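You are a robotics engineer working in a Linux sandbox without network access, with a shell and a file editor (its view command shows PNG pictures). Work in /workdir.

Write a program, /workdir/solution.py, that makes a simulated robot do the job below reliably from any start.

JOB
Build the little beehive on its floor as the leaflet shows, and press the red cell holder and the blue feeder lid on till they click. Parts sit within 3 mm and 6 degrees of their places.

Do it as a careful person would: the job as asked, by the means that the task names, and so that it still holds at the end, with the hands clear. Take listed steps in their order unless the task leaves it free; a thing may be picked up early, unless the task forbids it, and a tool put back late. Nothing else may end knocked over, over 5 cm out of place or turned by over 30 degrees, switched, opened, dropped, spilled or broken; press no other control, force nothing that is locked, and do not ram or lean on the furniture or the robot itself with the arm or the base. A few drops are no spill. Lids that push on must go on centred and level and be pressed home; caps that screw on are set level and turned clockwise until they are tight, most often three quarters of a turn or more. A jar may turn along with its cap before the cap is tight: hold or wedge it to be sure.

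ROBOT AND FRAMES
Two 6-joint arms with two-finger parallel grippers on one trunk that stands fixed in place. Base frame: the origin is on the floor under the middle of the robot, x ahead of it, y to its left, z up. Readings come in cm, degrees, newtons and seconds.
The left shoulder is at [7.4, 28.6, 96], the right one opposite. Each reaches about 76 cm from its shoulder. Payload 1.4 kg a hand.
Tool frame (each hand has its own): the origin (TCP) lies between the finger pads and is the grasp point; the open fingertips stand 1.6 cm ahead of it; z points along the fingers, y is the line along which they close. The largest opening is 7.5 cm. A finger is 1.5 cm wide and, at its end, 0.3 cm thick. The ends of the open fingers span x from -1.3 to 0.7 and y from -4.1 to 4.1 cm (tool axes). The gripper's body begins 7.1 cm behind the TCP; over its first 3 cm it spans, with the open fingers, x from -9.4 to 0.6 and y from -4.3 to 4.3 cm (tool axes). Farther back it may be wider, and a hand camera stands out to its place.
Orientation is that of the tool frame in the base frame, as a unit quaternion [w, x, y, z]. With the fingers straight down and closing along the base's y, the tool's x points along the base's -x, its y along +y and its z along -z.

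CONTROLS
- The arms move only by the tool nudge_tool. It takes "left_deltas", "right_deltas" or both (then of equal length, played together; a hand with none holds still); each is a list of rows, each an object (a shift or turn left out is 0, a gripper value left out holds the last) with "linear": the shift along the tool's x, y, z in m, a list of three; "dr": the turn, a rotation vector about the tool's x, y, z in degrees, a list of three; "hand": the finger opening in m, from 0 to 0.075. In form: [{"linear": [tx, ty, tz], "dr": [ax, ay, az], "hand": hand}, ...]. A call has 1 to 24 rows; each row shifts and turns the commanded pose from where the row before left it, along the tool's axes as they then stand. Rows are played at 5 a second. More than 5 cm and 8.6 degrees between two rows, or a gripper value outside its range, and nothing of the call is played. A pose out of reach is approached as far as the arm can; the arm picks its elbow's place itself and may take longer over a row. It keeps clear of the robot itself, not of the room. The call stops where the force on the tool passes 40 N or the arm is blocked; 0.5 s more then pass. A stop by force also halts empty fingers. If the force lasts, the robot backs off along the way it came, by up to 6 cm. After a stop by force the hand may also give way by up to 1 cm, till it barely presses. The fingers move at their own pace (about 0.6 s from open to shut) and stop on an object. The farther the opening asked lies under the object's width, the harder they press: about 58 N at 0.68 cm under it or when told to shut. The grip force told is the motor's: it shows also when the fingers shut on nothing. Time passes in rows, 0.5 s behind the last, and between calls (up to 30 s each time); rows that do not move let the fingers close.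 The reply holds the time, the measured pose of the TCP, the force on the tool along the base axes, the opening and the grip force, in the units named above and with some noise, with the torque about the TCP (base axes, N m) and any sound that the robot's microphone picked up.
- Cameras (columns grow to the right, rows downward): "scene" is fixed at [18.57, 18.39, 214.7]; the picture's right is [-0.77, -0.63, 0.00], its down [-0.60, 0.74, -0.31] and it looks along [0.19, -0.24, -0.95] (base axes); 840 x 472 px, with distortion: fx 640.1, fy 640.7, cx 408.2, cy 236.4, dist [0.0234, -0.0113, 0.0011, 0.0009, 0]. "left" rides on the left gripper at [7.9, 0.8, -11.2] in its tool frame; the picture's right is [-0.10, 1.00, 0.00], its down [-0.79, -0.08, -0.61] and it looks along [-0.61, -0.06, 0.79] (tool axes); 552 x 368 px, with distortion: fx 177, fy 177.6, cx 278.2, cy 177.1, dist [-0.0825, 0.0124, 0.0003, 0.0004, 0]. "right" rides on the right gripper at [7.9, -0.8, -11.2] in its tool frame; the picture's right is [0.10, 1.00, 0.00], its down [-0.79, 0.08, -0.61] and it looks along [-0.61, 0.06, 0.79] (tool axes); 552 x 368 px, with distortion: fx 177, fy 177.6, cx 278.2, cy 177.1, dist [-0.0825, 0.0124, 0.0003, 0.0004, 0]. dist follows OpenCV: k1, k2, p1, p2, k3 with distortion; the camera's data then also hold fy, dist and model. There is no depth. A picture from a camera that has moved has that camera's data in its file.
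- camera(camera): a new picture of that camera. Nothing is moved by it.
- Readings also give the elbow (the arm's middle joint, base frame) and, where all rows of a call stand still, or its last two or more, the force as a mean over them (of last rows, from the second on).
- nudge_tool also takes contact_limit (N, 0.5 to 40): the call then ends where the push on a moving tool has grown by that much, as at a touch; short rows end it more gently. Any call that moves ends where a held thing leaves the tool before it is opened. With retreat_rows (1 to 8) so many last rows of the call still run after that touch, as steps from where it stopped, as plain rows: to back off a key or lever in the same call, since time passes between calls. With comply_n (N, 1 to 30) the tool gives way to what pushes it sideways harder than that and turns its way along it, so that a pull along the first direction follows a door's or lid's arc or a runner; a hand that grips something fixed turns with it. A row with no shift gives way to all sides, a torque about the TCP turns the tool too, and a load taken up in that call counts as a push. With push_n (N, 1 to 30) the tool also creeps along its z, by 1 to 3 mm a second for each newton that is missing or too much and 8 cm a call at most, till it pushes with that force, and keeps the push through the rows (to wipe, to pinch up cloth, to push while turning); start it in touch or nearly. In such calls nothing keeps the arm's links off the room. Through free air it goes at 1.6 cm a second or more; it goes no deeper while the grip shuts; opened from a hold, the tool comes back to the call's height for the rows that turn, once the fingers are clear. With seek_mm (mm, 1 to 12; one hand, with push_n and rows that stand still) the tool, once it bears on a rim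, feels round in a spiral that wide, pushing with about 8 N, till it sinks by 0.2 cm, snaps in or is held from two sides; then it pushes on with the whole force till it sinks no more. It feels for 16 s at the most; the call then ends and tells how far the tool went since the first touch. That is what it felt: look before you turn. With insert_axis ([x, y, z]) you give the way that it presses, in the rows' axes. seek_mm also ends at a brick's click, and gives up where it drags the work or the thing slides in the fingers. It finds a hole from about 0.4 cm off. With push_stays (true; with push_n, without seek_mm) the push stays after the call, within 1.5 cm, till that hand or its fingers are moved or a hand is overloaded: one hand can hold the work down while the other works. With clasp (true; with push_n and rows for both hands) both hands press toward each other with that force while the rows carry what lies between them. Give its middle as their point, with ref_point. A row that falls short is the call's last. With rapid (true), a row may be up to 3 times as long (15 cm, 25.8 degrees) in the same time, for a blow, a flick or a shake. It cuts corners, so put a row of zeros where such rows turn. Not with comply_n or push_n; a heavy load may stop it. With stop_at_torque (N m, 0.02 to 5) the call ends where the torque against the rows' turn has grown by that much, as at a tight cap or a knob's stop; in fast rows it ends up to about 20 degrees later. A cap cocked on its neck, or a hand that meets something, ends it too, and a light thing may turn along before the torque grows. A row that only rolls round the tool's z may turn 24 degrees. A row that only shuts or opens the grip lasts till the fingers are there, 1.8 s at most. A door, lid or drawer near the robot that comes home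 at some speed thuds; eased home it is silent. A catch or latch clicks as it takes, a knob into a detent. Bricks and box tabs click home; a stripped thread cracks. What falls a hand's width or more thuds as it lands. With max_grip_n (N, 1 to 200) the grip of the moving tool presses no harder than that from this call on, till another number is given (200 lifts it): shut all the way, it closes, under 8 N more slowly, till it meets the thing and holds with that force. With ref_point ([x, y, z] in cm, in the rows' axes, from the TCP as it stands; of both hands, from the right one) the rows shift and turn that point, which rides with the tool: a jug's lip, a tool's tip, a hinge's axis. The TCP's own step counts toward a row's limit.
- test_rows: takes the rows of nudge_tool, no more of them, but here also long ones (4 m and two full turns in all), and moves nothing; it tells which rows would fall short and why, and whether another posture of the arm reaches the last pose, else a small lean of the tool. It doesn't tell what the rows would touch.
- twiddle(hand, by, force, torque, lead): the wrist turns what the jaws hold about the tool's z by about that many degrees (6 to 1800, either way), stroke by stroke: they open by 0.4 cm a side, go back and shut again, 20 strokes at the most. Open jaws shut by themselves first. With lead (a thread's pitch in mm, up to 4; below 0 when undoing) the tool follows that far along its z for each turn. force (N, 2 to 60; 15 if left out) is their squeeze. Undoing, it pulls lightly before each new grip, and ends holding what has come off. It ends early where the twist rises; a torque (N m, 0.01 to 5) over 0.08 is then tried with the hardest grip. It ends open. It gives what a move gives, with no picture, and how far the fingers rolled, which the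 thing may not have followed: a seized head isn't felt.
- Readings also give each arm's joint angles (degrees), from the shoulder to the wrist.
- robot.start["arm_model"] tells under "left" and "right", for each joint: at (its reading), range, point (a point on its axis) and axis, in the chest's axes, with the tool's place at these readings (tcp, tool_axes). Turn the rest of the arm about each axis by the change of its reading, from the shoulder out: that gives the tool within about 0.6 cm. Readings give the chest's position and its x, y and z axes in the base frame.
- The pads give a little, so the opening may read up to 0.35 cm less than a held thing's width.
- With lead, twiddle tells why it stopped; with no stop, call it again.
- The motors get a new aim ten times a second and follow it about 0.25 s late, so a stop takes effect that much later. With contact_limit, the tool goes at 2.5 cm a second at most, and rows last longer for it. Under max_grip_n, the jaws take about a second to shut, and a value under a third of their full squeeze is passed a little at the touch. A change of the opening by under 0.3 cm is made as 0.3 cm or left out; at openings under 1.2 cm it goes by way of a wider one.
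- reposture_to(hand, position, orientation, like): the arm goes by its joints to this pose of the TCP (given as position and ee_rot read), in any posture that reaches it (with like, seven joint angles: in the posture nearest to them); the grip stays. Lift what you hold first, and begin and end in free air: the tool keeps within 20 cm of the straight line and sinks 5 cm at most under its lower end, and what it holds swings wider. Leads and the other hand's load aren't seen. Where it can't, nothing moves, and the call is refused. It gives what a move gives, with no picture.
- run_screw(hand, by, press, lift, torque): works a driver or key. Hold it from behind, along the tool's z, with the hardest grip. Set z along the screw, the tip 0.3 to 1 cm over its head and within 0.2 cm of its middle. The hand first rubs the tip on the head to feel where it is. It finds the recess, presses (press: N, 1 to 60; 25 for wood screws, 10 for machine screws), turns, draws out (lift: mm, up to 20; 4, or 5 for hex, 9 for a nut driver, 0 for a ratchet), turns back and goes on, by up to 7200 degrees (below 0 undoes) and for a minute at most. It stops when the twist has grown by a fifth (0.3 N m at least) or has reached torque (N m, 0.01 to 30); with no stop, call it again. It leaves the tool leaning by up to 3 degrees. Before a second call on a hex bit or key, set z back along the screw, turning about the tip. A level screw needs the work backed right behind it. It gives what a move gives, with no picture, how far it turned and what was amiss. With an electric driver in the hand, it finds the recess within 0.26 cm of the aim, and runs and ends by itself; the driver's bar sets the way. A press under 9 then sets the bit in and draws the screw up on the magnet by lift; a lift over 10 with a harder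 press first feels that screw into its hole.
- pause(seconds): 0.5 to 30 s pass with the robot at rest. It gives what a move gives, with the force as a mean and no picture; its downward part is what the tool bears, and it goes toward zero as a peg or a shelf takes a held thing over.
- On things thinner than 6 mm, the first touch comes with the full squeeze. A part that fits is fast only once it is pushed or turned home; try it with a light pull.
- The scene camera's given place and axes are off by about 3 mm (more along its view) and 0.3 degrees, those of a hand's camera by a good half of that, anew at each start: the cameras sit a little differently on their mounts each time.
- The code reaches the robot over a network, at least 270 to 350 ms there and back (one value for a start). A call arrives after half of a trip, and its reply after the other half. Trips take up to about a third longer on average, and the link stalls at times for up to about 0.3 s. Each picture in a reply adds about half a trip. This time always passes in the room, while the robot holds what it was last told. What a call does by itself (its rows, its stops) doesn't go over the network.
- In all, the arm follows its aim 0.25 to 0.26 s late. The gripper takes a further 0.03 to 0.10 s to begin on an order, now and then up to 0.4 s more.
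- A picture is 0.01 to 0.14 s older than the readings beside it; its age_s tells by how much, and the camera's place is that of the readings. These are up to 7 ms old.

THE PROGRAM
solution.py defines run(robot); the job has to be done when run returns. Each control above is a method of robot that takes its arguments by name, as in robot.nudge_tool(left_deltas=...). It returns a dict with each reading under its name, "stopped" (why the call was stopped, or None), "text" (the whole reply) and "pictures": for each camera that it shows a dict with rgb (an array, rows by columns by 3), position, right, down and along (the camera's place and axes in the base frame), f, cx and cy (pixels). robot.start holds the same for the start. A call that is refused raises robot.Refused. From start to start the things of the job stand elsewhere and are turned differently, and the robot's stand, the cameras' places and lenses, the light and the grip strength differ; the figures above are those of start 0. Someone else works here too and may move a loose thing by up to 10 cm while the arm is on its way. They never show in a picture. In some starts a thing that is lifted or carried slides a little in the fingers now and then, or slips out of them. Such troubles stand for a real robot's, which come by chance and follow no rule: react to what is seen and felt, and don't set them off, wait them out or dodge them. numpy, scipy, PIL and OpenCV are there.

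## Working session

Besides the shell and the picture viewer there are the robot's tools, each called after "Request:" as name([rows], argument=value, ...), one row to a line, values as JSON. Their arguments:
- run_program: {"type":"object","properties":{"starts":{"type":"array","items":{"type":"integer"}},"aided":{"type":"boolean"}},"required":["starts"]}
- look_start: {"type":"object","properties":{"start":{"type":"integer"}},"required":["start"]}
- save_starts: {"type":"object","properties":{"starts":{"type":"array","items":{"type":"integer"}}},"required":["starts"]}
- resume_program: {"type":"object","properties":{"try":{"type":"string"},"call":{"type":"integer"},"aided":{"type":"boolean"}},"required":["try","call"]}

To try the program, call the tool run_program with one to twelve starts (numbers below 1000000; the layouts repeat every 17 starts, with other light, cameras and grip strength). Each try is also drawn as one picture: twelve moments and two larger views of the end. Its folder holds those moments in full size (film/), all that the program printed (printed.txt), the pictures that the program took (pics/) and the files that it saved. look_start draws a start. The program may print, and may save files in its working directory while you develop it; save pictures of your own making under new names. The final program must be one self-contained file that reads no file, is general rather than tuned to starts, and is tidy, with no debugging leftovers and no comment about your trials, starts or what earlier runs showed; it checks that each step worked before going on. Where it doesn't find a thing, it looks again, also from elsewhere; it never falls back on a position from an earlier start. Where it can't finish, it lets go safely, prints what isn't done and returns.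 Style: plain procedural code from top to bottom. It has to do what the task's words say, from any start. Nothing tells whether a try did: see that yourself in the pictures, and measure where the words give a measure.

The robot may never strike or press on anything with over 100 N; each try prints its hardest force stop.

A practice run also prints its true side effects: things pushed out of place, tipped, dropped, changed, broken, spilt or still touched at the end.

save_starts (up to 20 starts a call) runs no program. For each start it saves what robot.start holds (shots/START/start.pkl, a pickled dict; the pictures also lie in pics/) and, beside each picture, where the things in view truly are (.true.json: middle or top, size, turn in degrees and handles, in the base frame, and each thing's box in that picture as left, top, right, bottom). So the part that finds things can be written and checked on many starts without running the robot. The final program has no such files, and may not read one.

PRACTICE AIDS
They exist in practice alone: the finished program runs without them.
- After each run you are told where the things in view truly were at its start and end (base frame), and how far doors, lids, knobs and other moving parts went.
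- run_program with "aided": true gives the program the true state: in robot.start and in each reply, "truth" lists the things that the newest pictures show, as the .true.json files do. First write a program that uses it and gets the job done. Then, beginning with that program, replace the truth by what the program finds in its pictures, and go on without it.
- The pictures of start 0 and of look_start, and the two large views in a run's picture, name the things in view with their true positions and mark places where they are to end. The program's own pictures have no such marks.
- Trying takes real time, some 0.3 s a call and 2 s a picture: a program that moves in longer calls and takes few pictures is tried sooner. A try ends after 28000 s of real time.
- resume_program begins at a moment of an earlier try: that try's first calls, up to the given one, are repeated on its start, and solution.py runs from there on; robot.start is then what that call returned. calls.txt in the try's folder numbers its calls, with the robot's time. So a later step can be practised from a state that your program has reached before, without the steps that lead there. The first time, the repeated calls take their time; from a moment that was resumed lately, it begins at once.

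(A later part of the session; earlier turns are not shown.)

View /workdir/v/s.png

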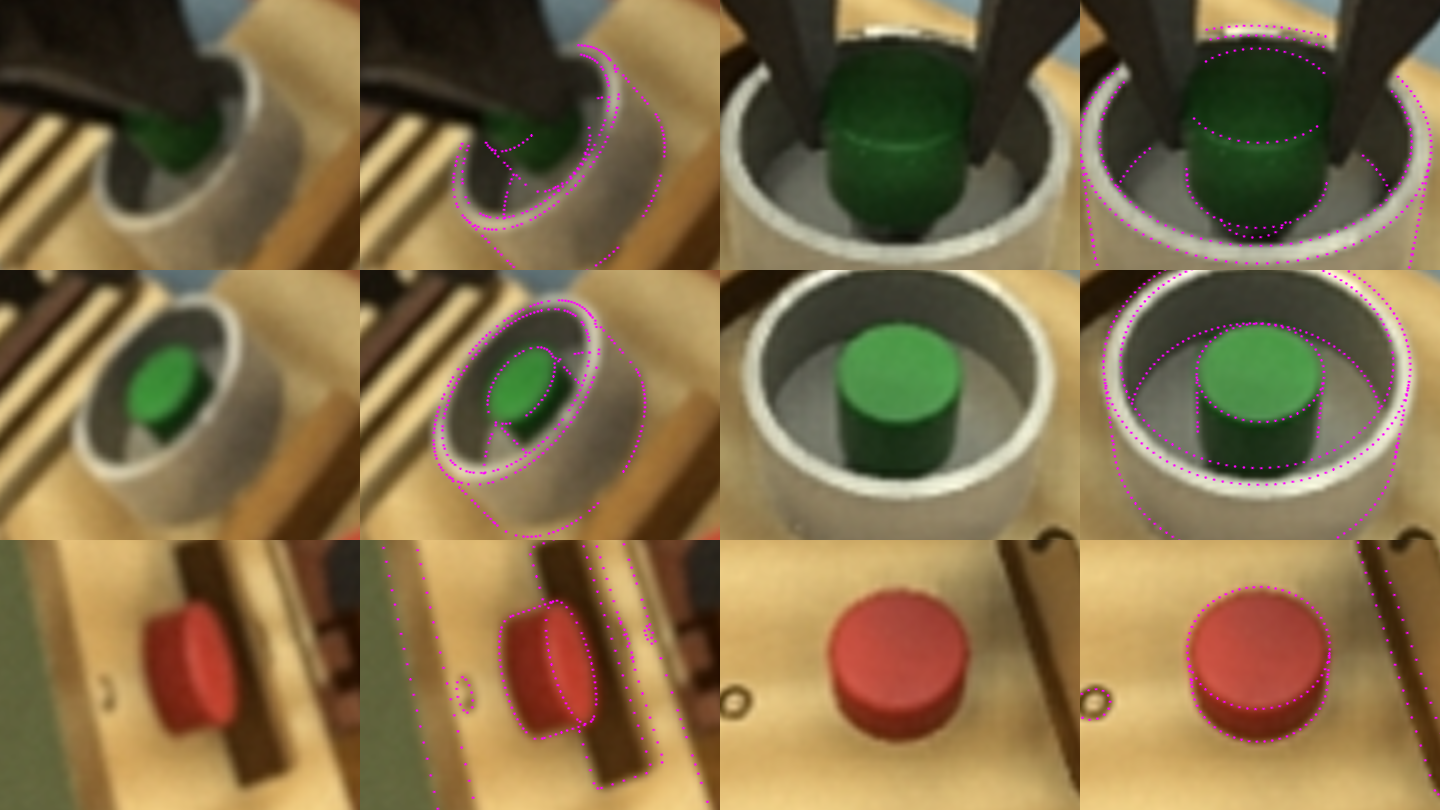

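```bash
cd /workdir && cat mk.sh && wc -l src/*.py dev/*.py && cat src/a_geometry.py src/b_shapes.py src/c_arm.py src/d_world.py
```

```text
#!/bin/bash
cd /workdir; if [ "$1" = final ]; then cat src/*.py > solution.py; else cat src/*.py dev/hook.py $1 > solution.py; fi; python -c "import ast;ast.parse(open('solution.py').read())"; wc -l solution.py
    79 src/a_geometry.py
   111 src/b_shapes.py
    74 src/c_arm.py
   110 src/d_world.py
   148 src/e_fit.py
    98 src/f_parts.py
   224 src/g_find.py
   279 src/h_plan.py
   204 src/i_move.py
   160 src/j_look.py
   251 src/k_job.py
    12 dev/al.py
    56 dev/ba.py
    27 dev/col.py
    71 dev/core.py
    76 dev/df.py
    29 dev/dims.py
    18 dev/e1.py
    32 dev/e2.py
    26 dev/e3.py
    35 dev/e4.py
    46 dev/e5.py
    12 dev/e6.py
    24 dev/e7.py
     7 dev/e8.py
    39 dev/explib.py
    30 dev/fing.py
    16 dev/fr.py
    87 dev/hook.py
   152 dev/kin.py
    18 dev/kin0.py
    41 dev/mock.py
    27 dev/rect.py
    24 dev/rv.py
     8 dev/sheet.py
     7 dev/t.py
    32 dev/tf.py
    24 dev/tp.py
  2714 total
"""Builds the little beehive as its leaflet shows.

Every part has a shape model whose edges are fitted to the cameras' pictures. The fits tell where the parts are, where
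the hands truly are and how a part sits in the fingers; the hands are steered by them. Lengths are in cm, angles in
degrees, poses are 4 x 4 matrices, and a part's origin is the middle of its underside.
"""
import itertools

import cv2
import numpy as np
from scipy.ndimage import binary_fill_holes
from scipy.spatial import ConvexHull
from scipy.spatial.transform import Rotation

# ---------------------------------------------------------------------------------------------------------- geometry

UP = np.array([0.0, 0.0, 1.0])


def pose(place=(0, 0, 0), axes=np.eye(3)):
    out = np.eye(4)
    out[:3, :3], out[:3, 3] = axes, place
    return out


def turned(x=0.0, y=0.0, z=0.0):
    """The pose that turns by the rotation vector (x, y, z)."""
    return pose(axes=cv2.Rodrigues(np.radians([float(x), float(y), float(z)]))[0])


def shifted(x=0.0, y=0.0, z=0.0):
    return pose((x, y, z))


def stepped(step):
    """The pose of a step: three shifts and a rotation vector."""
    return shifted(*step[:3]) @ turned(*step[3:])


def inverse(frame):
    return pose(-frame[:3, :3].T @ frame[:3, 3], frame[:3, :3].T)


def step_between(first, second):
    """The step, in the first pose's axes, that leads to the second."""
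    change = inverse(first) @ second
    return np.r_[change[:3, 3], Rotation.from_matrix(change[:3, :3]).as_rotvec(degrees=True)]


def between(first, second, share):
    return first @ stepped(step_between(first, second) * share)


def carried(frame, points):
    return points @ frame[:3, :3].T + frame[:3, 3]


def into(frame, points):
    return (points - frame[:3, 3]) @ frame[:3, :3]


def length(vectors):
    return np.sqrt(np.sum(np.square(vectors), axis=-1))


def unit(vectors):
    return vectors / (length(vectors)[..., None] + 1e-12)


def yaw_of(frame):
    return np.degrees(np.arctan2(frame[1, 0] - frame[0, 1], frame[0, 0] + frame[1, 1]))


def tilt_of(frame):
    return np.degrees(np.arccos(np.clip(frame[2, 2], -1, 1)))


def wrapped(angle, period=360.0):
    return (angle + period / 2) % period - period / 2


# ------------------------------------------------------------------------------------------------------------ shapes
# A box is (x from, x to, y from, y to, z from, z to); a tube is (x, y, inner radius, outer radius, z from, z to).

def mirrored(box, axes):
    """The box and its mirror images in x, y or both."""
    boxes = [tuple(box)]
    if "x" in axes:
        boxes += [(-b[1], -b[0]) + b[2:] for b in boxes]
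    if "y" in axes:
        boxes += [b[:2] + (-b[3], -b[2]) + b[4:] for b in boxes]
    return boxes


def depth_outside(shape, points):
    """How far the points lie outside the shape; below zero inside."""
    depth = np.full(len(points), np.inf)
    for box in shape["boxes"]:
        over = np.maximum(box[0::2] - points, points - box[1::2])
        depth = np.minimum(depth, length(np.maximum(over, 0)) + np.minimum(over.max(axis=1), 0))
    for x, y, inner, outer, low, high in shape["tubes"]:
        radius = np.hypot(points[:, 0] - x, points[:, 1] - y)
        across = np.maximum(radius - outer, inner - radius) if inner else radius - outer
        over = np.c_[across, np.maximum(low - points[:, 2], points[:, 2] - high)]
        depth = np.minimum(depth, length(np.maximum(over, 0)) + np.minimum(over.max(axis=1), 0))
    return depth


def circle(x, y, radius, z, spacing):
    angles = np.linspace(0, 2 * np.pi, max(12, int(2 * np.pi * radius / spacing)), endpoint=False)
    outward = np.c_[np.cos(angles), np.sin(angles), 0 * angles]
    return np.array([x, y, z]) + radius * outward, np.cross(UP, outward), outward


def make_shape(boxes=(), tubes=(), holes=(), spacing=0.3):
    """A shape with points along its creases. Holes (x, y, radius, z) only add their rims."""
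    shape = {"boxes": np.array(boxes, float).reshape(-1, 6), "tubes": np.array(tubes, float).reshape(-1, 6)}
    lines = []
    for box, axis, i, j in itertools.product(shape["boxes"], range(3), (0, 1), (0, 1)):
        first, second = (axis + 1) % 3, (axis + 2) % 3
        low, high = box[2 * axis:2 * axis + 2]
        count = max(1, int((high - low) / spacing))
        points = np.zeros((count, 3))
        points[:, axis] = low + (np.arange(count) + 0.5) * (high - low) / count
        points[:, first], points[:, second] = box[2 * first + i], box[2 * second + j]
        lines.append([points] + [np.tile(np.eye(3)[k], (count, 1)) for k in (axis, first)])
    for x, y, inner, outer, low, high in shape["tubes"]:
        lines += [circle(x, y, radius, z, spacing / 2) for radius in (inner, outer) if radius for z in (low, high)]
    points, along, across = (np.vstack(column) for column in zip(*lines))
    third = np.cross(along, across)
    filled = sum(depth_outside(shape, points + 0.02 * (i * across + j * third)) < 0 for i in (-1, 1) for j in (-1, 1))
    keep = np.flatnonzero(filled % 2 == 1)
    keep = keep[np.unique(np.round(np.c_[points, along][keep], 2), axis=0, return_index=True)[1]]
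    rims = [circle(*hole, spacing / 2) for hole in holes]
    shape["points"] = np.vstack([points[keep]] + [rim[0] for rim in rims])
    shape["along"] = np.vstack([along[keep]] + [rim[1] for rim in rims])
    shape["low"], shape["high"] = shape["points"].min(axis=0), shape["points"].max(axis=0)
    return shape


def outline_of(shape, eye):
    """Points on the shape's edges as seen from eye, with the edges' directions."""
    points, along = [shape["points"]], [shape["along"]]
    for x, y, _, radius, low, high in shape["tubes"]:
        bearing = np.arctan2(eye[1] - y, eye[0] - x)
        spread = np.arccos(radius / max(np.hypot(eye[0] - x, eye[1] - y), radius))
        heights = np.arange(low + 0.1, high - 0.05, 0.15)
        for angle in (bearing - spread, bearing + spread):
            points.append(np.array([x + radius * np.cos(angle), y + radius * np.sin(angle), 0]) + np.outer(heights, UP))
            along.append(np.tile(UP, (len(heights), 1)))
    return np.vstack(points), np.vstack(along)


def slab(eye, rays, low, high):
    """Where the rays enter and leave the space between low and high, as shares of their length."""
    first, second = (low - eye) / rays, (high - eye) / rays
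    return np.minimum(first, second), np.maximum(first, second)


def within_radius(eye, rays, radius):
    """Where the rays enter and leave an upright cylinder round the origin."""
    square, cross = np.sum(rays[:, :2] ** 2, axis=1), rays[:, :2] @ eye[:2]
    root = cross ** 2 - square * (eye[:2] @ eye[:2] - radius ** 2)
    half = np.where(root > 0, np.sqrt(np.abs(root)), -1e9)
    return (-cross - half) / square, (-cross + half) / square


def first_hit(shape, eye, points, grown=0.0):
    """The share of the way from eye to each point at which the shape, grown a little, is met; inf for none."""
    rays = points - eye
    rays = np.where(np.abs(rays) < 1e-9, 1e-9, rays)
    hit = np.full(len(points), np.inf)
    enter, leave = slab(eye, rays, shape["low"] - abs(grown), shape["high"] + abs(grown))
    near = np.flatnonzero(enter.max(axis=1) < leave.min(axis=1))
    rays = rays[near]
    spans = []
    for box in shape["boxes"]:
        enter, leave = slab(eye, rays, box[0::2] - grown, box[1::2] + grown)
        spans.append((enter.max(axis=1), leave.min(axis=1)))
    for x, y, inner, outer, low, high in shape["tubes"]:
        top, bottom = slab(eye[2], rays[:, 2], low - grown, high + grown)
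        enter, leave = within_radius(eye - (x, y, 0), rays, outer + grown)
        enter, leave = np.maximum(enter, top), np.minimum(leave, bottom)
        if inner:
            hollow_from, hollow_to = within_radius(eye - (x, y, 0), rays, inner - grown)
            enter = np.where((hollow_from < enter) & (enter < hollow_to), hollow_to, enter)
        spans.append((enter, leave))
    for enter, leave in spans:
        hit[near] = np.minimum(hit[near], np.where((enter < leave) & (enter > 0), enter, np.inf))
    return hit


# --------------------------------------------------------------------------------------------------------------- arms
# Joint angles are counted here as: swing, shoulder, elbow, wrist pitch, wrist yaw, roll; the same way on both arms.

HANDS = ("left", "right")
ARM_FOOT = {"left": np.array([6.0, 30.0, 96.0]), "right": np.array([6.0, -30.0, 96.0])}
LINKS = np.array([[0, 0, 0], [2, 0, 0], [0, 0, 26.4], [-6, 0, 24.5], [0, 0, 7.4], [0, 0, 0], [4.4, 0, 16.63]])
JOINT_AXES = np.eye(3)[[2, 1, 1, 1, 0, 2]]
JOINT_LOW = np.array([-140.0, -88.0, 14.0, -88.0, -88.0, -118.0])
JOINT_HIGH = np.array([140.0, 118.0, 175.0, 88.0, 88.0, 118.0])


def joint_frames(hand, joints):
    """The frames of the six joints and, last, of the tool."""
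    frames = [pose(ARM_FOOT[hand])]
    for link, axis, angle in zip(LINKS, JOINT_AXES, joints):
        frames.append(frames[-1] @ shifted(*link) @ turned(*axis * angle))
    return frames[1:] + [frames[-1] @ shifted(*LINKS[6])]


def tool_at(hand, joints):
    return joint_frames(hand, joints)[6]


def joints_for(hand, tools):
    """The joint angles for one tool pose or a stack of them; out of reach, the elbow's angle falls under its range."""
    axes = tools[..., :3, :3]
    wrist = tools[..., :3, 3] - axes @ LINKS[6] - ARM_FOOT[hand]
    swing = np.arctan2(wrist[..., 1], wrist[..., 0])
    cos, sin = np.cos(swing)[..., None], np.sin(swing)[..., None]
    outward, sideways = cos * axes[..., 0, :] + sin * axes[..., 1, :], cos * axes[..., 1, :] - sin * axes[..., 0, :]
    pitch = np.arctan2(outward[..., 2], axes[..., 2, 2]) % (2 * np.pi)
    out = length(wrist[..., :2]) - LINKS[1, 0] - LINKS[4, 2] * np.sin(pitch)
    up = wrist[..., 2] - LINKS[4, 2] * np.cos(pitch)
    upper, fore = length(LINKS[2:4])
    cos_bend = (out ** 2 + up ** 2 - upper ** 2 - fore ** 2) / (2 * upper * fore)
    bend = np.arccos(np.clip(cos_bend, -1, 1)) - np.maximum(cos_bend - 1, 0)
    shoulder = np.arctan2(out, up) - np.arctan2(fore * np.sin(bend), upper + fore * np.cos(bend))
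    elbow = bend - np.arctan2(LINKS[3, 0], LINKS[3, 2])
    yaw, roll = np.arcsin(np.clip(-sideways[..., 2], -1, 1)), np.arctan2(sideways[..., 0], sideways[..., 1])
    return np.degrees(np.stack([swing, shoulder, elbow, pitch - shoulder - elbow, yaw, roll], axis=-1))


def jacobian(hand, joints):
    """The tool's shift and turn, in the base's axes, for a degree of each joint."""
    frames = joint_frames(hand, joints)
    axes = np.array([frame[:3, :3] @ axis for frame, axis in zip(frames, JOINT_AXES)])
    levers = frames[6][:3, 3] - np.array([frame[:3, 3] for frame in frames[:6]])
    return np.vstack([np.radians(np.cross(axes, levers)).T, axes.T])


def read_tool(reply, hand):
    return pose(reply[hand + "_position"], Rotation.from_quat(np.roll(reply[hand + "_ee_rot"], -1)).as_matrix())


def read_joints(reply, hand):
    """The joint angles, from their own coarse readings and the finer reading of the tool's position."""
    side = 1 if hand == "right" else -1
    joints = (np.delete(reply[hand + "_joint angles"], 2) - [0, 0, 0, 0, 90, 0]) * [side, 1, 1, 1, side, side]
    chest = pose(reply["chest position"], np.transpose(reply["chest axes"])) @ shifted(z=-ARM_FOOT[hand][2])
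    missing = into(chest, np.array(reply[hand + "_position"])) - tool_at(hand, joints)[:3, 3]
    rates = jacobian(hand, joints)[:3]
    return joints + rates.T @ np.linalg.solve(rates @ rates.T + 0.03 * np.eye(3), missing)


def row_between(first, second):
    step = step_between(first, second)
    return {"linear": (step[:3] / 100).tolist(), "dr": step[3:].tolist()}


def tool_pose(place, heading=0.0, pitch=0.0, roll=0.0):
    """The tool with its fingers down, then pitched toward the heading and rolled about the fingers."""
    return shifted(*place) @ turned(z=heading) @ turned(y=180 - pitch) @ turned(z=roll)


# -------------------------------------------------------------------------------------------------------------- world
# WORLD holds what the program believes: each body's pose, relative to its parent where it has one. A held part is a
# child of its hand, a part that is built in is a child of the part that carries it, and a thing that has yet to be
# found is a child of "nowhere".

WORLD = {"nowhere": {"parent": None, "pose": np.eye(4)}}
ARMS = {hand: {"error": np.zeros(9)} for hand in HANDS}
RANDOM = np.random.default_rng(0)


class Trouble(Exception):
    """A step has not worked."""


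def where(name):
    body = WORLD[name]
    return body["pose"] if body["parent"] is None else where(body["parent"]) @ body["pose"]


def put(name, frame, parent=None):
    WORLD[name] = {"parent": parent, "pose": frame if parent is None else inverse(where(parent)) @ frame}


def forget(name):
    put(name, where(name), "nowhere")


def lineage(name):
    return [] if name is None else [name] + lineage(WORLD[name]["parent"])


def things():
    return [name for name in WORLD if name in SHAPES and "nowhere" not in lineage(name)]


def loose_things():
    return [name for name in things() if WORLD[name]["parent"] is None and name != "floor"]


def true_tool(hand, joints):
    """Where the tool truly is at these readings. An arm's error is six joint angles and a shift."""
    error = ARMS[hand]["error"]
    return shifted(*error[6:]) @ tool_at(hand, joints + error[:6])


def joints_to_read(hand, tool):
    error = ARMS[hand]["error"]
    return joints_for(hand, shifted(*-error[6:]) @ tool) - error[:6]


def corners(x, y, z):
    return np.array(list(itertools.product(x, y, z)), float)


def make_hull(points):
    hull = ConvexHull(points)
    return {"corners": points[hull.vertices], "planes": np.unique(np.round(hull.equations, 4), axis=0),
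            "faces": points[hull.simplices]}


# The hand in the tool's axes; a finger as it stands on the side of +y with the grip shut.
FINGER_NECK = corners((-2.6, 0.65), (0, 0.58), (-1.2,))
FINGER_HULLS = [make_hull(np.vstack([corners((-0.35, 0.65), (0, 0.2), (1.6,)), FINGER_NECK])),
                make_hull(np.vstack([FINGER_NECK, corners((-6.0, 0.65), (0, 2.3), (-5.4,)),
                                     corners((-7.5, 0.65), (0, 2.3), (-7.2,))]))]
PALM_HULLS = [make_hull(corners((-9.4, 0.65), (-4.3, 4.3), (-10.1, -6.4))),
              make_hull(corners((-7.4, -1.4), (-3.0, 3.0), (-19.0, -10.1)))]
CAMERA_HULLS = [make_hull(corners((6.8, 10.2), (-2.2, 2.2), (-13.6, -10.0))),
                make_hull(corners((-1.4, 8.0), (-1.2, 1.2), (-14.5, -12.0)))]
LINK_HULLS = {1: make_hull(corners((-4.5, 4.5), (-5.0, 5.0), (-4.0, 31.0))),
              2: make_hull(corners((-9.5, -2.0), (-4.0, 4.0), (-4.0, 28.0))),
              3: make_hull(corners((-8.5, 3.5), (-3.5, 3.5), (-3.0, 10.5)))}


def robot_hulls(hand, with_camera=True):
    """The arm's convex pieces, each with its pose."""
    tool, half = where(hand), ARMS[hand]["opening"] / 2
    frames = joint_frames(hand, ARMS[hand]["joints"])
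    pieces = [(hull, frames[index]) for index, hull in LINK_HULLS.items()]
    pieces += [(hull, tool) for hull in PALM_HULLS + (CAMERA_HULLS if with_camera else [])]
    return pieces + [(hull, tool @ np.diag([1, side, 1, 1]) @ shifted(y=half))
                     for hull in FINGER_HULLS for side in (-1, 1)]


def hull_hides(hull, eye, points, grown):
    normals, offsets = hull["planes"][:, :3], hull["planes"][:, 3] - grown
    rates = (points - eye) @ normals.T
    shares = -(normals @ eye + offsets) / np.where(np.abs(rates) < 1e-9, 1e-9, rates)
    return np.where(rates < 0, shares, 0).max(axis=1) < np.minimum(np.where(rates >= 0, shares, 1).min(axis=1), 1)


def robot_hides(camera, points):
    eye = where(camera)[:3, 3]
    hidden = np.zeros(len(points), bool)
    for hand in HANDS:
        own = hand in lineage(camera)
        for hull, frame in robot_hulls(hand, with_camera=not own):
            hidden |= hull_hides(hull, into(frame, eye), into(frame, points), 0.15 if own else 0.4)
    return hidden


def things_hide(camera, points, names):
    eye = where(camera)[:3, 3]
    hidden = np.zeros(len(points), bool)
    for name in names:
        frame = where(name)
        hidden |= first_hit(SHAPES[name], into(frame, eye), into(frame, points), -0.02) < 1
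    return hidden
```

```bash
cd /workdir && cat src/e_fit.py src/f_parts.py
```

```text
# ------------------------------------------------------------------------------------- fitting the shapes to pictures

PROFILE_STEP = 0.5      # pixels between the samples across an edge
EDGE_NOISE = 1.0        # pixels


def make_view(camera, picture):
    image = np.ascontiguousarray(picture["rgb"][..., :3], np.float32)
    lens = (picture["f"], picture.get("fy", picture["f"]), picture["cx"], picture["cy"], *picture.get("dist", [0] * 5))
    return {"camera": camera + " camera", "image": image, "soft": cv2.GaussianBlur(image, (0, 0), 0.6), "lens": lens}


def camera_pose(picture):
    axes = np.transpose([picture["right"], picture["down"], picture["along"]])
    return pose(picture["position"], Rotation.from_matrix(axes).as_matrix())


def project(view, points):
    """The pixels of points in the base frame, and whether they lie in the picture."""
    fx, fy, cx, cy, k1, k2, p1, p2, k3 = view["lens"]
    local = into(where(view["camera"]), points)
    depth = np.maximum(local[..., 2], 1e-3)
    x, y = np.clip(local[..., 0] / depth, -3, 3), np.clip(local[..., 1] / depth, -3, 3)
    square = x * x + y * y
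    radial = 1 + square * (k1 + square * (k2 + square * k3))
    u = cx + fx * (x * radial + 2 * p1 * x * y + p2 * (square + 2 * x * x))
    v = cy + fy * (y * radial + 2 * p2 * x * y + p1 * (square + 2 * y * y))
    rows, columns = view["image"].shape[:2]
    inside = (local[..., 2] > 1) & (u > 2) & (u < columns - 3) & (v > 2) & (v < rows - 3)
    return np.stack([u, v], axis=-1), inside & (square < 1.5 * (cx ** 2 + cy ** 2) / fx ** 2)


def colours_at(image, pixels):
    """The picture's values at rows of pixels."""
    return cv2.remap(image, pixels.astype(np.float32), None, cv2.INTER_CUBIC, borderMode=cv2.BORDER_REPLICATE)


def visible_edges(view, names):
    """The points on these bodies' edges that the view should show, each in its body's own frame."""
    eye = where(view["camera"])[:3, 3]
    edges = {}
    for name in names:
        frame = where(name)
        points, along = outline_of(OUTLINES[name], into(frame, eye))
        world = carried(frame, points)
        pixels, inside = project(view, world)
        run = length(project(view, world + along @ frame[:3, :3].T * 0.25)[0] - pixels)
        keep = np.flatnonzero(inside & (np.cumsum(np.minimum(run / 2, 1)) % 1 < run / 2))
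        if name in SHAPES:
            keep = keep[~things_hide(view["camera"], world[keep], things())]
            keep = keep[~robot_hides(view["camera"], world[keep])]
        if len(keep):
            edges[name] = points[keep], along[keep]
    return edges


def measure_edges(view, edges, reach):
    """For each edge point: how its pixel moves across the edge, and the picture's edges within reach of it."""
    world = np.vstack([carried(where(name), points) for name, (points, _) in edges.items()])
    along = np.vstack([along @ where(name)[:3, :3].T for name, (_, along) in edges.items()])
    pixels = project(view, world)[0]
    motion = np.stack([project(view, world + 0.01 * axis)[0] - pixels for axis in np.eye(3)], axis=-1) / 0.01
    tangent = unit(np.einsum("nij,nj->ni", motion, along))
    normal = tangent[:, ::-1] * (1, -1)
    offsets = np.arange(-reach - 1, reach + 1.1, PROFILE_STEP)
    across = pixels[:, None] + offsets[:, None] * normal[:, None]
    profile = sum(colours_at(view["soft"], across + shift * tangent[:, None]) for shift in (-1.2, 0, 1.2)) / 3
    slope = length(profile[:, 2:] - profile[:, :-2]) / (2 * PROFILE_STEP)
    before, middle, after = slope[:, :-2], slope[:, 1:-1], slope[:, 2:]
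    contrast = middle / (length(profile[:, 2:-2]) + 50)
    quality = np.where((middle > before) & (middle >= after) & (contrast > 0.015), contrast / (contrast + 0.06), 0)
    exact = offsets[2:-2] + PROFILE_STEP * (after - before) / np.maximum(4 * middle - 2 * before - 2 * after, 1e-6)
    best = np.argsort(-quality, axis=1)[:, :max(3, int(reach * 0.6))]
    return {"camera": view["camera"], "world": world, "push": np.einsum("ni,nij->nj", normal, motion),
            "owner": np.concatenate([[name] * len(points) for name, (points, _) in edges.items()]),
            "offset": np.take_along_axis(exact, best, 1), "quality": np.take_along_axis(quality, best, 1)}


def edge_rates(found, name):
    """How far each edge point moves across its edge, in pixels, for each unit of a step of this body."""
    frame = where(name)
    moved = [owner for owner in set(found["owner"]) if name in lineage(owner)]
    sign = np.isin(found["owner"], moved).astype(float) - (name in lineage(found["camera"]))
    push = found["push"] @ frame[:3, :3] * sign[:, None]
    return np.c_[push, np.radians(np.cross(into(frame, found["world"]), push))]


def nearest_edges(offset, quality, expected, gate):
    """For expected offsets, with any number of leading axes: the likeliest edge's offset and its weight."""
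    weight = quality / (1 + ((offset - expected[..., None]) / gate) ** 2) ** 2
    best = weight.argmax(axis=-1)[..., None]
    return np.take_along_axis(offset + 0 * weight, best, -1)[..., 0], np.take_along_axis(weight, best, -1)[..., 0]


def lock_on(views, names, body, spread, tries=150):
    """Moves one body to the best of many local fits, begun at random within its spread."""
    edges = [(view, visible_edges(view, names)) for view in views]
    edges = [(view, seen) for view, seen in edges if seen]
    rates = [edge_rates(measure_edges(view, seen, 2), body) * spread for view, seen in edges]
    if not edges or np.count_nonzero(length(np.vstack(rates))) < 12:
        return
    rates = np.vstack(rates)
    used = RANDOM.permutation(np.flatnonzero(length(rates)))[:400]
    reach = int(np.clip(2.5 * np.percentile(length(rates[used]), 80) + 3, 5, 30))
    found = [measure_edges(view, seen, reach) for view, seen in edges]
    offset, quality = (np.vstack([part[key] for part in found])[used] for key in ("offset", "quality"))
    rates = rates[used]
    grid = np.arange(-reach - 6, reach + 6.1, 0.25)
    squares = (rates[:, :, None] * rates[:, None]).reshape(-1, 36)
    steps = RANDOM.normal(size=(tries, 6)) * np.linspace(0, 1.4, tries)[:, None] ** 0.5
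    for gate in (4.0, 2.5, 1.5):
        targets, weights = nearest_edges(offset, quality, grid[:, None] + 0 * offset[:, 0], gate)
        for _ in range(4):
            cells = np.clip(np.rint((steps @ rates.T - grid[0]) / 0.25), 0, len(grid) - 1).astype(int)
            target, weight = (np.take_along_axis(table, cells, 0) for table in (targets, weights))
            normal = (weight @ squares).reshape(-1, 6, 6) + np.eye(6) * gate ** 2
            steps = np.linalg.solve(normal, ((weight * target) @ rates)[..., None])[..., 0]
    best = np.argmax(weight.sum(axis=1) - (0.3 + len(used) / 300) * np.sum(steps ** 2, axis=1))
    WORLD[body]["pose"] = WORLD[body]["pose"] @ stepped(steps[best] * spread)


def refine(views, names, spreads, expected):
    """Fits all bodies in spreads together, each held toward its expected pose. Returns for each name how many edge
    points should show and what share of them does."""
    bodies = list(spreads)
    scale = np.concatenate([spreads[body] for body in bodies])
    tally = {name: np.zeros(2) for name in names}
    for gates in ((2.0, 1.5, 1.2), (1.2, 1.0, 1.0, 1.0)):
        edges = [(view, visible_edges(view, names)) for view in views]
        found = [measure_edges(view, seen, 4) for view, seen in edges if seen]
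        if not found:
            return {name: (0, 0.0) for name in names}
        rates = np.vstack([np.hstack([edge_rates(part, body) for body in bodies]) for part in found]) * scale
        offset, quality = (np.vstack([part[key] for part in found]) for key in ("offset", "quality"))
        strayed = np.concatenate([step_between(expected[body], WORLD[body]["pose"]) for body in bodies]) / scale
        step = np.zeros(len(scale))
        for gate in gates:
            target, weight = nearest_edges(offset, quality, rates @ step, gate)
            weighted = rates.T * weight / EDGE_NOISE ** 2
            step = np.linalg.solve(weighted @ rates + np.eye(len(scale)), weighted @ target - strayed)
        for body, change in zip(bodies, (step * scale).reshape(-1, 6)):
            WORLD[body]["pose"] = WORLD[body]["pose"] @ stepped(change)
    owner = np.concatenate([part["owner"] for part in found])
    matched = ((np.abs(offset - (rates @ step)[:, None]) < 0.8) & (quality > 0)).any(axis=1)
    return {name: (np.sum(owner == name), matched[owner == name].sum() / max(1, np.sum(owner == name)))
            for name in names}


# -------------------------------------------------------------------------------------------------------------- parts
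# The hive's x runs along its long side, and its entrance faces -y.

TABLE = 74.0
FRAMES = ["frame 1", "frame 2", "frame 3", "frame 4"]
SMALL = ["grille", "block", "holder", "dish", "cup", "lid"]
ORDER = ["grille", "block", "box", *FRAMES, "dummy", "crown", "holder", "dish", "cup", "lid", "roof"]

SHAPES = {
    "floor": make_shape(
        mirrored((7.7, 8.9, 5.3, 6.5, 0, 0.4), "xy") + mirrored((4.2, 8.9, -6.5, 6.5, 0.4, 0.8), "x")
        + mirrored((-4.2, 4.2, 2.7, 6.5, 0.4, 0.8), "y") + mirrored((4.95, 8.9, -6.5, 6.5, 0.8, 1.4), "x")
        + mirrored((-4.95, 4.95, 3.45, 6.5, 0.8, 1.4), "y") + mirrored((7.5, 8.9, -6.5, 6.5, 1.4, 3.0), "x")
        + mirrored((3.55, 7.5, -6.5, -5.5, 1.4, 3.0), "x") + mirrored((6.75, 7.35, 4.75, 5.35, 1.4, 3.9), "xy")
        + mirrored((2.6, 3.4, -5.25, -5.0, 1.4, 1.7), "x") + mirrored((2.6, 3.4, -6.9, -6.65, 1.4, 1.7), "x")
        + [(-7.5, 7.5, 5.5, 6.5, 1.4, 3.0), (-5.5, 5.5, -9.5, -6.5, 1.0, 1.4)]),
    "grille": make_shape([(-4.8, 4.8, -3.3, 3.3, 0, 0.4), (-2, 2, -0.55, 0.55, 0.4, 1.6)]),
    "block": make_shape([(-3.4, 3.4, -0.6, 0.6, 0.7, 1.55)] + mirrored((1.07, 3.4, -0.6, 0.6, 0, 0.7), "x")),
    "box": make_shape(
        mirrored((7.5, 8.9, -6.5, 6.5, 0, 9), "x") + mirrored((-7.5, 7.5, 5.5, 6.5, 0, 8), "y")
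        + mirrored((-7.5, 7.5, 6.1, 6.5, 8, 9), "y") + mirrored((0.9, 2.1, 5.5, 6.1, 8, 9), "xy")
        + mirrored((3.9, 5.1, 5.5, 6.1, 8, 9), "xy") + mirrored((6.9, 7.5, 5.5, 6.1, 8, 9), "xy"),
        [(x, 0, 0, 0.25, 9, 9.75) for x in (-8.2, 8.2)]),
    **dict.fromkeys(FRAMES, make_shape(
        [(-0.8, 0.8, -6, 6, 6.7, 7.6), (-0.6, 0.6, -4.4, 4.4, 0, 0.65), (-0.3, 0.3, -4.4, 4.4, 0.65, 6.7)]
        + mirrored((-0.6, 0.6, 4.4, 5, 0, 6.7), "y"))),
    "dummy": make_shape([(-0.8, 0.8, -6, 6, 6.7, 7.6), (-0.5, 0.5, -5, 5, 0, 6.7)]),
    "crown": make_shape([(-8.9, 8.9, -6.5, 6.5, 0, 0.8), (0.6, 1.9, -3.1, 3.1, 0.8, 2.4)],
                        holes=[(-4.2, 0, 1.14, 0.8), (4.8, 0, 0.94, 0.8), (-8.2, 0, 0.35, 0.8), (8.2, 0, 0.35, 0.8)]),
    "holder": make_shape(tubes=[(0, 0, 0, 0.78, 0, 0.75), (0, 0, 0, 1.4, 0.75, 2.0)]),
    "dish": make_shape(tubes=[(0, 0, 0, 1.0, 0, 0.6), (0, 0, 0, 3.0, 0.6, 0.9), (0, 0, 2.67, 3.0, 0.9, 3.0),
                              (0, 0, 0, 0.65, 0.9, 2.3)]),
    "cup": make_shape(tubes=[(0, 0, 0, 1.25, 0, 1.9)]),
    "lid": make_shape(tubes=[(0, 0, 0, 2.6, 0, 0.4), (0, 0, 0, 3.0, 0.4, 0.67), (0, 0, 0, 0.85, 0.67, 1.8)]),
    "roof": make_shape([(-9.8, 9.8, -7.4, 7.4, 0, 5.9), (-10, 10, -7.6, 7.6, 5.9, 6.05),
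                        (-4.45, 4.45, -0.9, 0.9, 6.05, 7.8)]),
    "stand": make_shape(
        [(-8.5, 8.5, -6.3, 6.3, 0, 0.6)] + mirrored((-8.5, 8.5, 5.4, 6.3, 0.6, 7.9), "y")
        + mirrored((1.1, 2.3, 5.4, 6.3, 7.9, 8.2), "xy") + mirrored((4.5, 5.7, 5.4, 6.3, 7.9, 8.2), "xy")
        + mirrored((7.9, 8.5, 5.4, 6.3, 7.9, 8.2), "xy")),
    "leaflet": make_shape([(-21, 21, 0, 14, 0, 0.1)], spacing=0.8),
    "sheet": make_shape([(-21, 21, 0, 29.7, 0, 0.2)], spacing=0.8)}
IN_STAND = {name: shifted(x, 0, 1.2) for name, x in zip(FRAMES + ["dummy"], (-6.8, -3.4, 3.4, 6.8, 0))}
COMES_WITH = {"stand": IN_STAND, "leaflet": {"sheet": shifted(z=0.8) @ turned(x=59)}}


def finger_outline(opening):
    """Points along the edges at which a hand's camera sees its own fingers against the room."""
    knots = np.array([(-4.4, 0.09, -3.4), (-1.58, -0.05, 0.02), (-0.35, -0.03, 1.49), (0.65, 0.03, 1.6),
                      (0.65, 0.24, 1.6), (0.6, 0.75, -1.08), (0.72, 2.0, -4.39)]) + (0, opening / 2, 0)
    lines = [np.linspace(knots[i], knots[i + 1], 15) * (1, side, 1) for i in (0, 1, 2, 4, 5) for side in (-1, 1)]
    return {"points": np.vstack([(line[1:] + line[:-1]) / 2 for line in lines]), "tubes": [],
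            "along": unit(np.vstack([np.diff(line, axis=0) for line in lines]))}


OUTLINES = {**SHAPES, **dict.fromkeys(HANDS, finger_outline(7.5))}


def make_part(fold, holds, carrier=None, seat=(0, 0, 0), rims=(0.0,), lift=0.0, key=0.0, clicks=False):
    """fold: in how many turns the part looks the same. holds: where the fingertips take it, as (x, y, z, heading,
    width). rims: at what heights above its seat it can catch. lift: from how high it has to come straight down.
    key: the height, in the part, of what has to fit."""
    grasps = [(tool_pose((x, y, z + 0.5 * abs(np.sin(np.radians(pitch)))), heading, pitch) @ shifted(-0.15, 0, -1.6),
               width, ((pitch - 10) / 20 if clicks else pitch / 55) ** 2)
              for x, y, z, heading, width in holds for pitch in np.arange(-30, 61, 7.5)]
    return {"turns": np.array([turned(z=360 * i / fold) for i in range(fold)]), "round": fold > 2,
            **{column: np.array(values) for column, values in zip(("grasps", "widths", "costs"), zip(*grasps))},
            "carrier": carrier, "seat": shifted(*seat), "rims": rims, "lift": max(lift, *rims), "key": key * UP,
            "clicks": clicks}


PARTS = {
    "floor": make_part(1, [(x, -0.4, 1.75, heading, 1.4) for x in (-8.2, 8.2) for heading in (-90, 90)]
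                       + [(0, 6, 1.75, heading, 1.0) for heading in (0, 180)]),
    "grille": make_part(2, [(0, 0, 0.65, 0, 1.1)], "floor", (0, 0, 0.8), (0.6,), 3.1),
    "block": make_part(2, [(0, 0, 0.4, 0, 1.2)], "floor", (0, -5.95, 1.4), (1.6, 0.3)),
    "box": make_part(2, [(side * 8.2, 0, 6.8, 90, 1.4) for side in (-1, 1)]
                     + [(0, side * 6, 6.3, 0, 1.0) for side in (-1, 1)], "floor", (0, 0, 3), (0.9,)),
    **{name: make_part(2, [(0, 0, 6.65, 90, 1.6)], "box", (x, 0, 1.3), (1.0,), 8.3, key=6.7)
       for name, x in zip(FRAMES + ["dummy"], (-6, -3, 0, 3, 6))},
    "crown": make_part(1, [(1.25, 0, 1.05, heading, 1.3) for heading in (-90, 90)], "box", (0, 0, 9), (0.75,)),
    "holder": make_part(24, [(0, 0, 1.05, 0, 2.8)], "crown", (4.8, 0, 0.05), (0.75,), 2.4, clicks=True),
    "dish": make_part(24, [(0, 0, 1.3, 0, 6.0)], "crown", (-4.2, 0, 0.2), (0.6,), 2.2),
    "cup": make_part(24, [(0, 0, 0.7, 0, 2.5)], "dish", (0, 0, 0.9), (1.4,), 2.1),
    "lid": make_part(24, [(0, 0, 0.9, 0, 1.7)], "dish", (0, 0, 2.6), (0.4,), clicks=True),
    "roof": make_part(2, [(0, 0, 6.4, 0, 1.8)], "crown", (0, 0, -1.0), (1.8,), 5.6)}
BUILT = []


def seat_in_hive(name):
    part = PARTS[name]
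    return part["seat"] if part["carrier"] is None else seat_in_hive(part["carrier"]) @ part["seat"]


def seat_of(name):
    return where(PARTS[name]["carrier"]) @ PARTS[name]["seat"]
```

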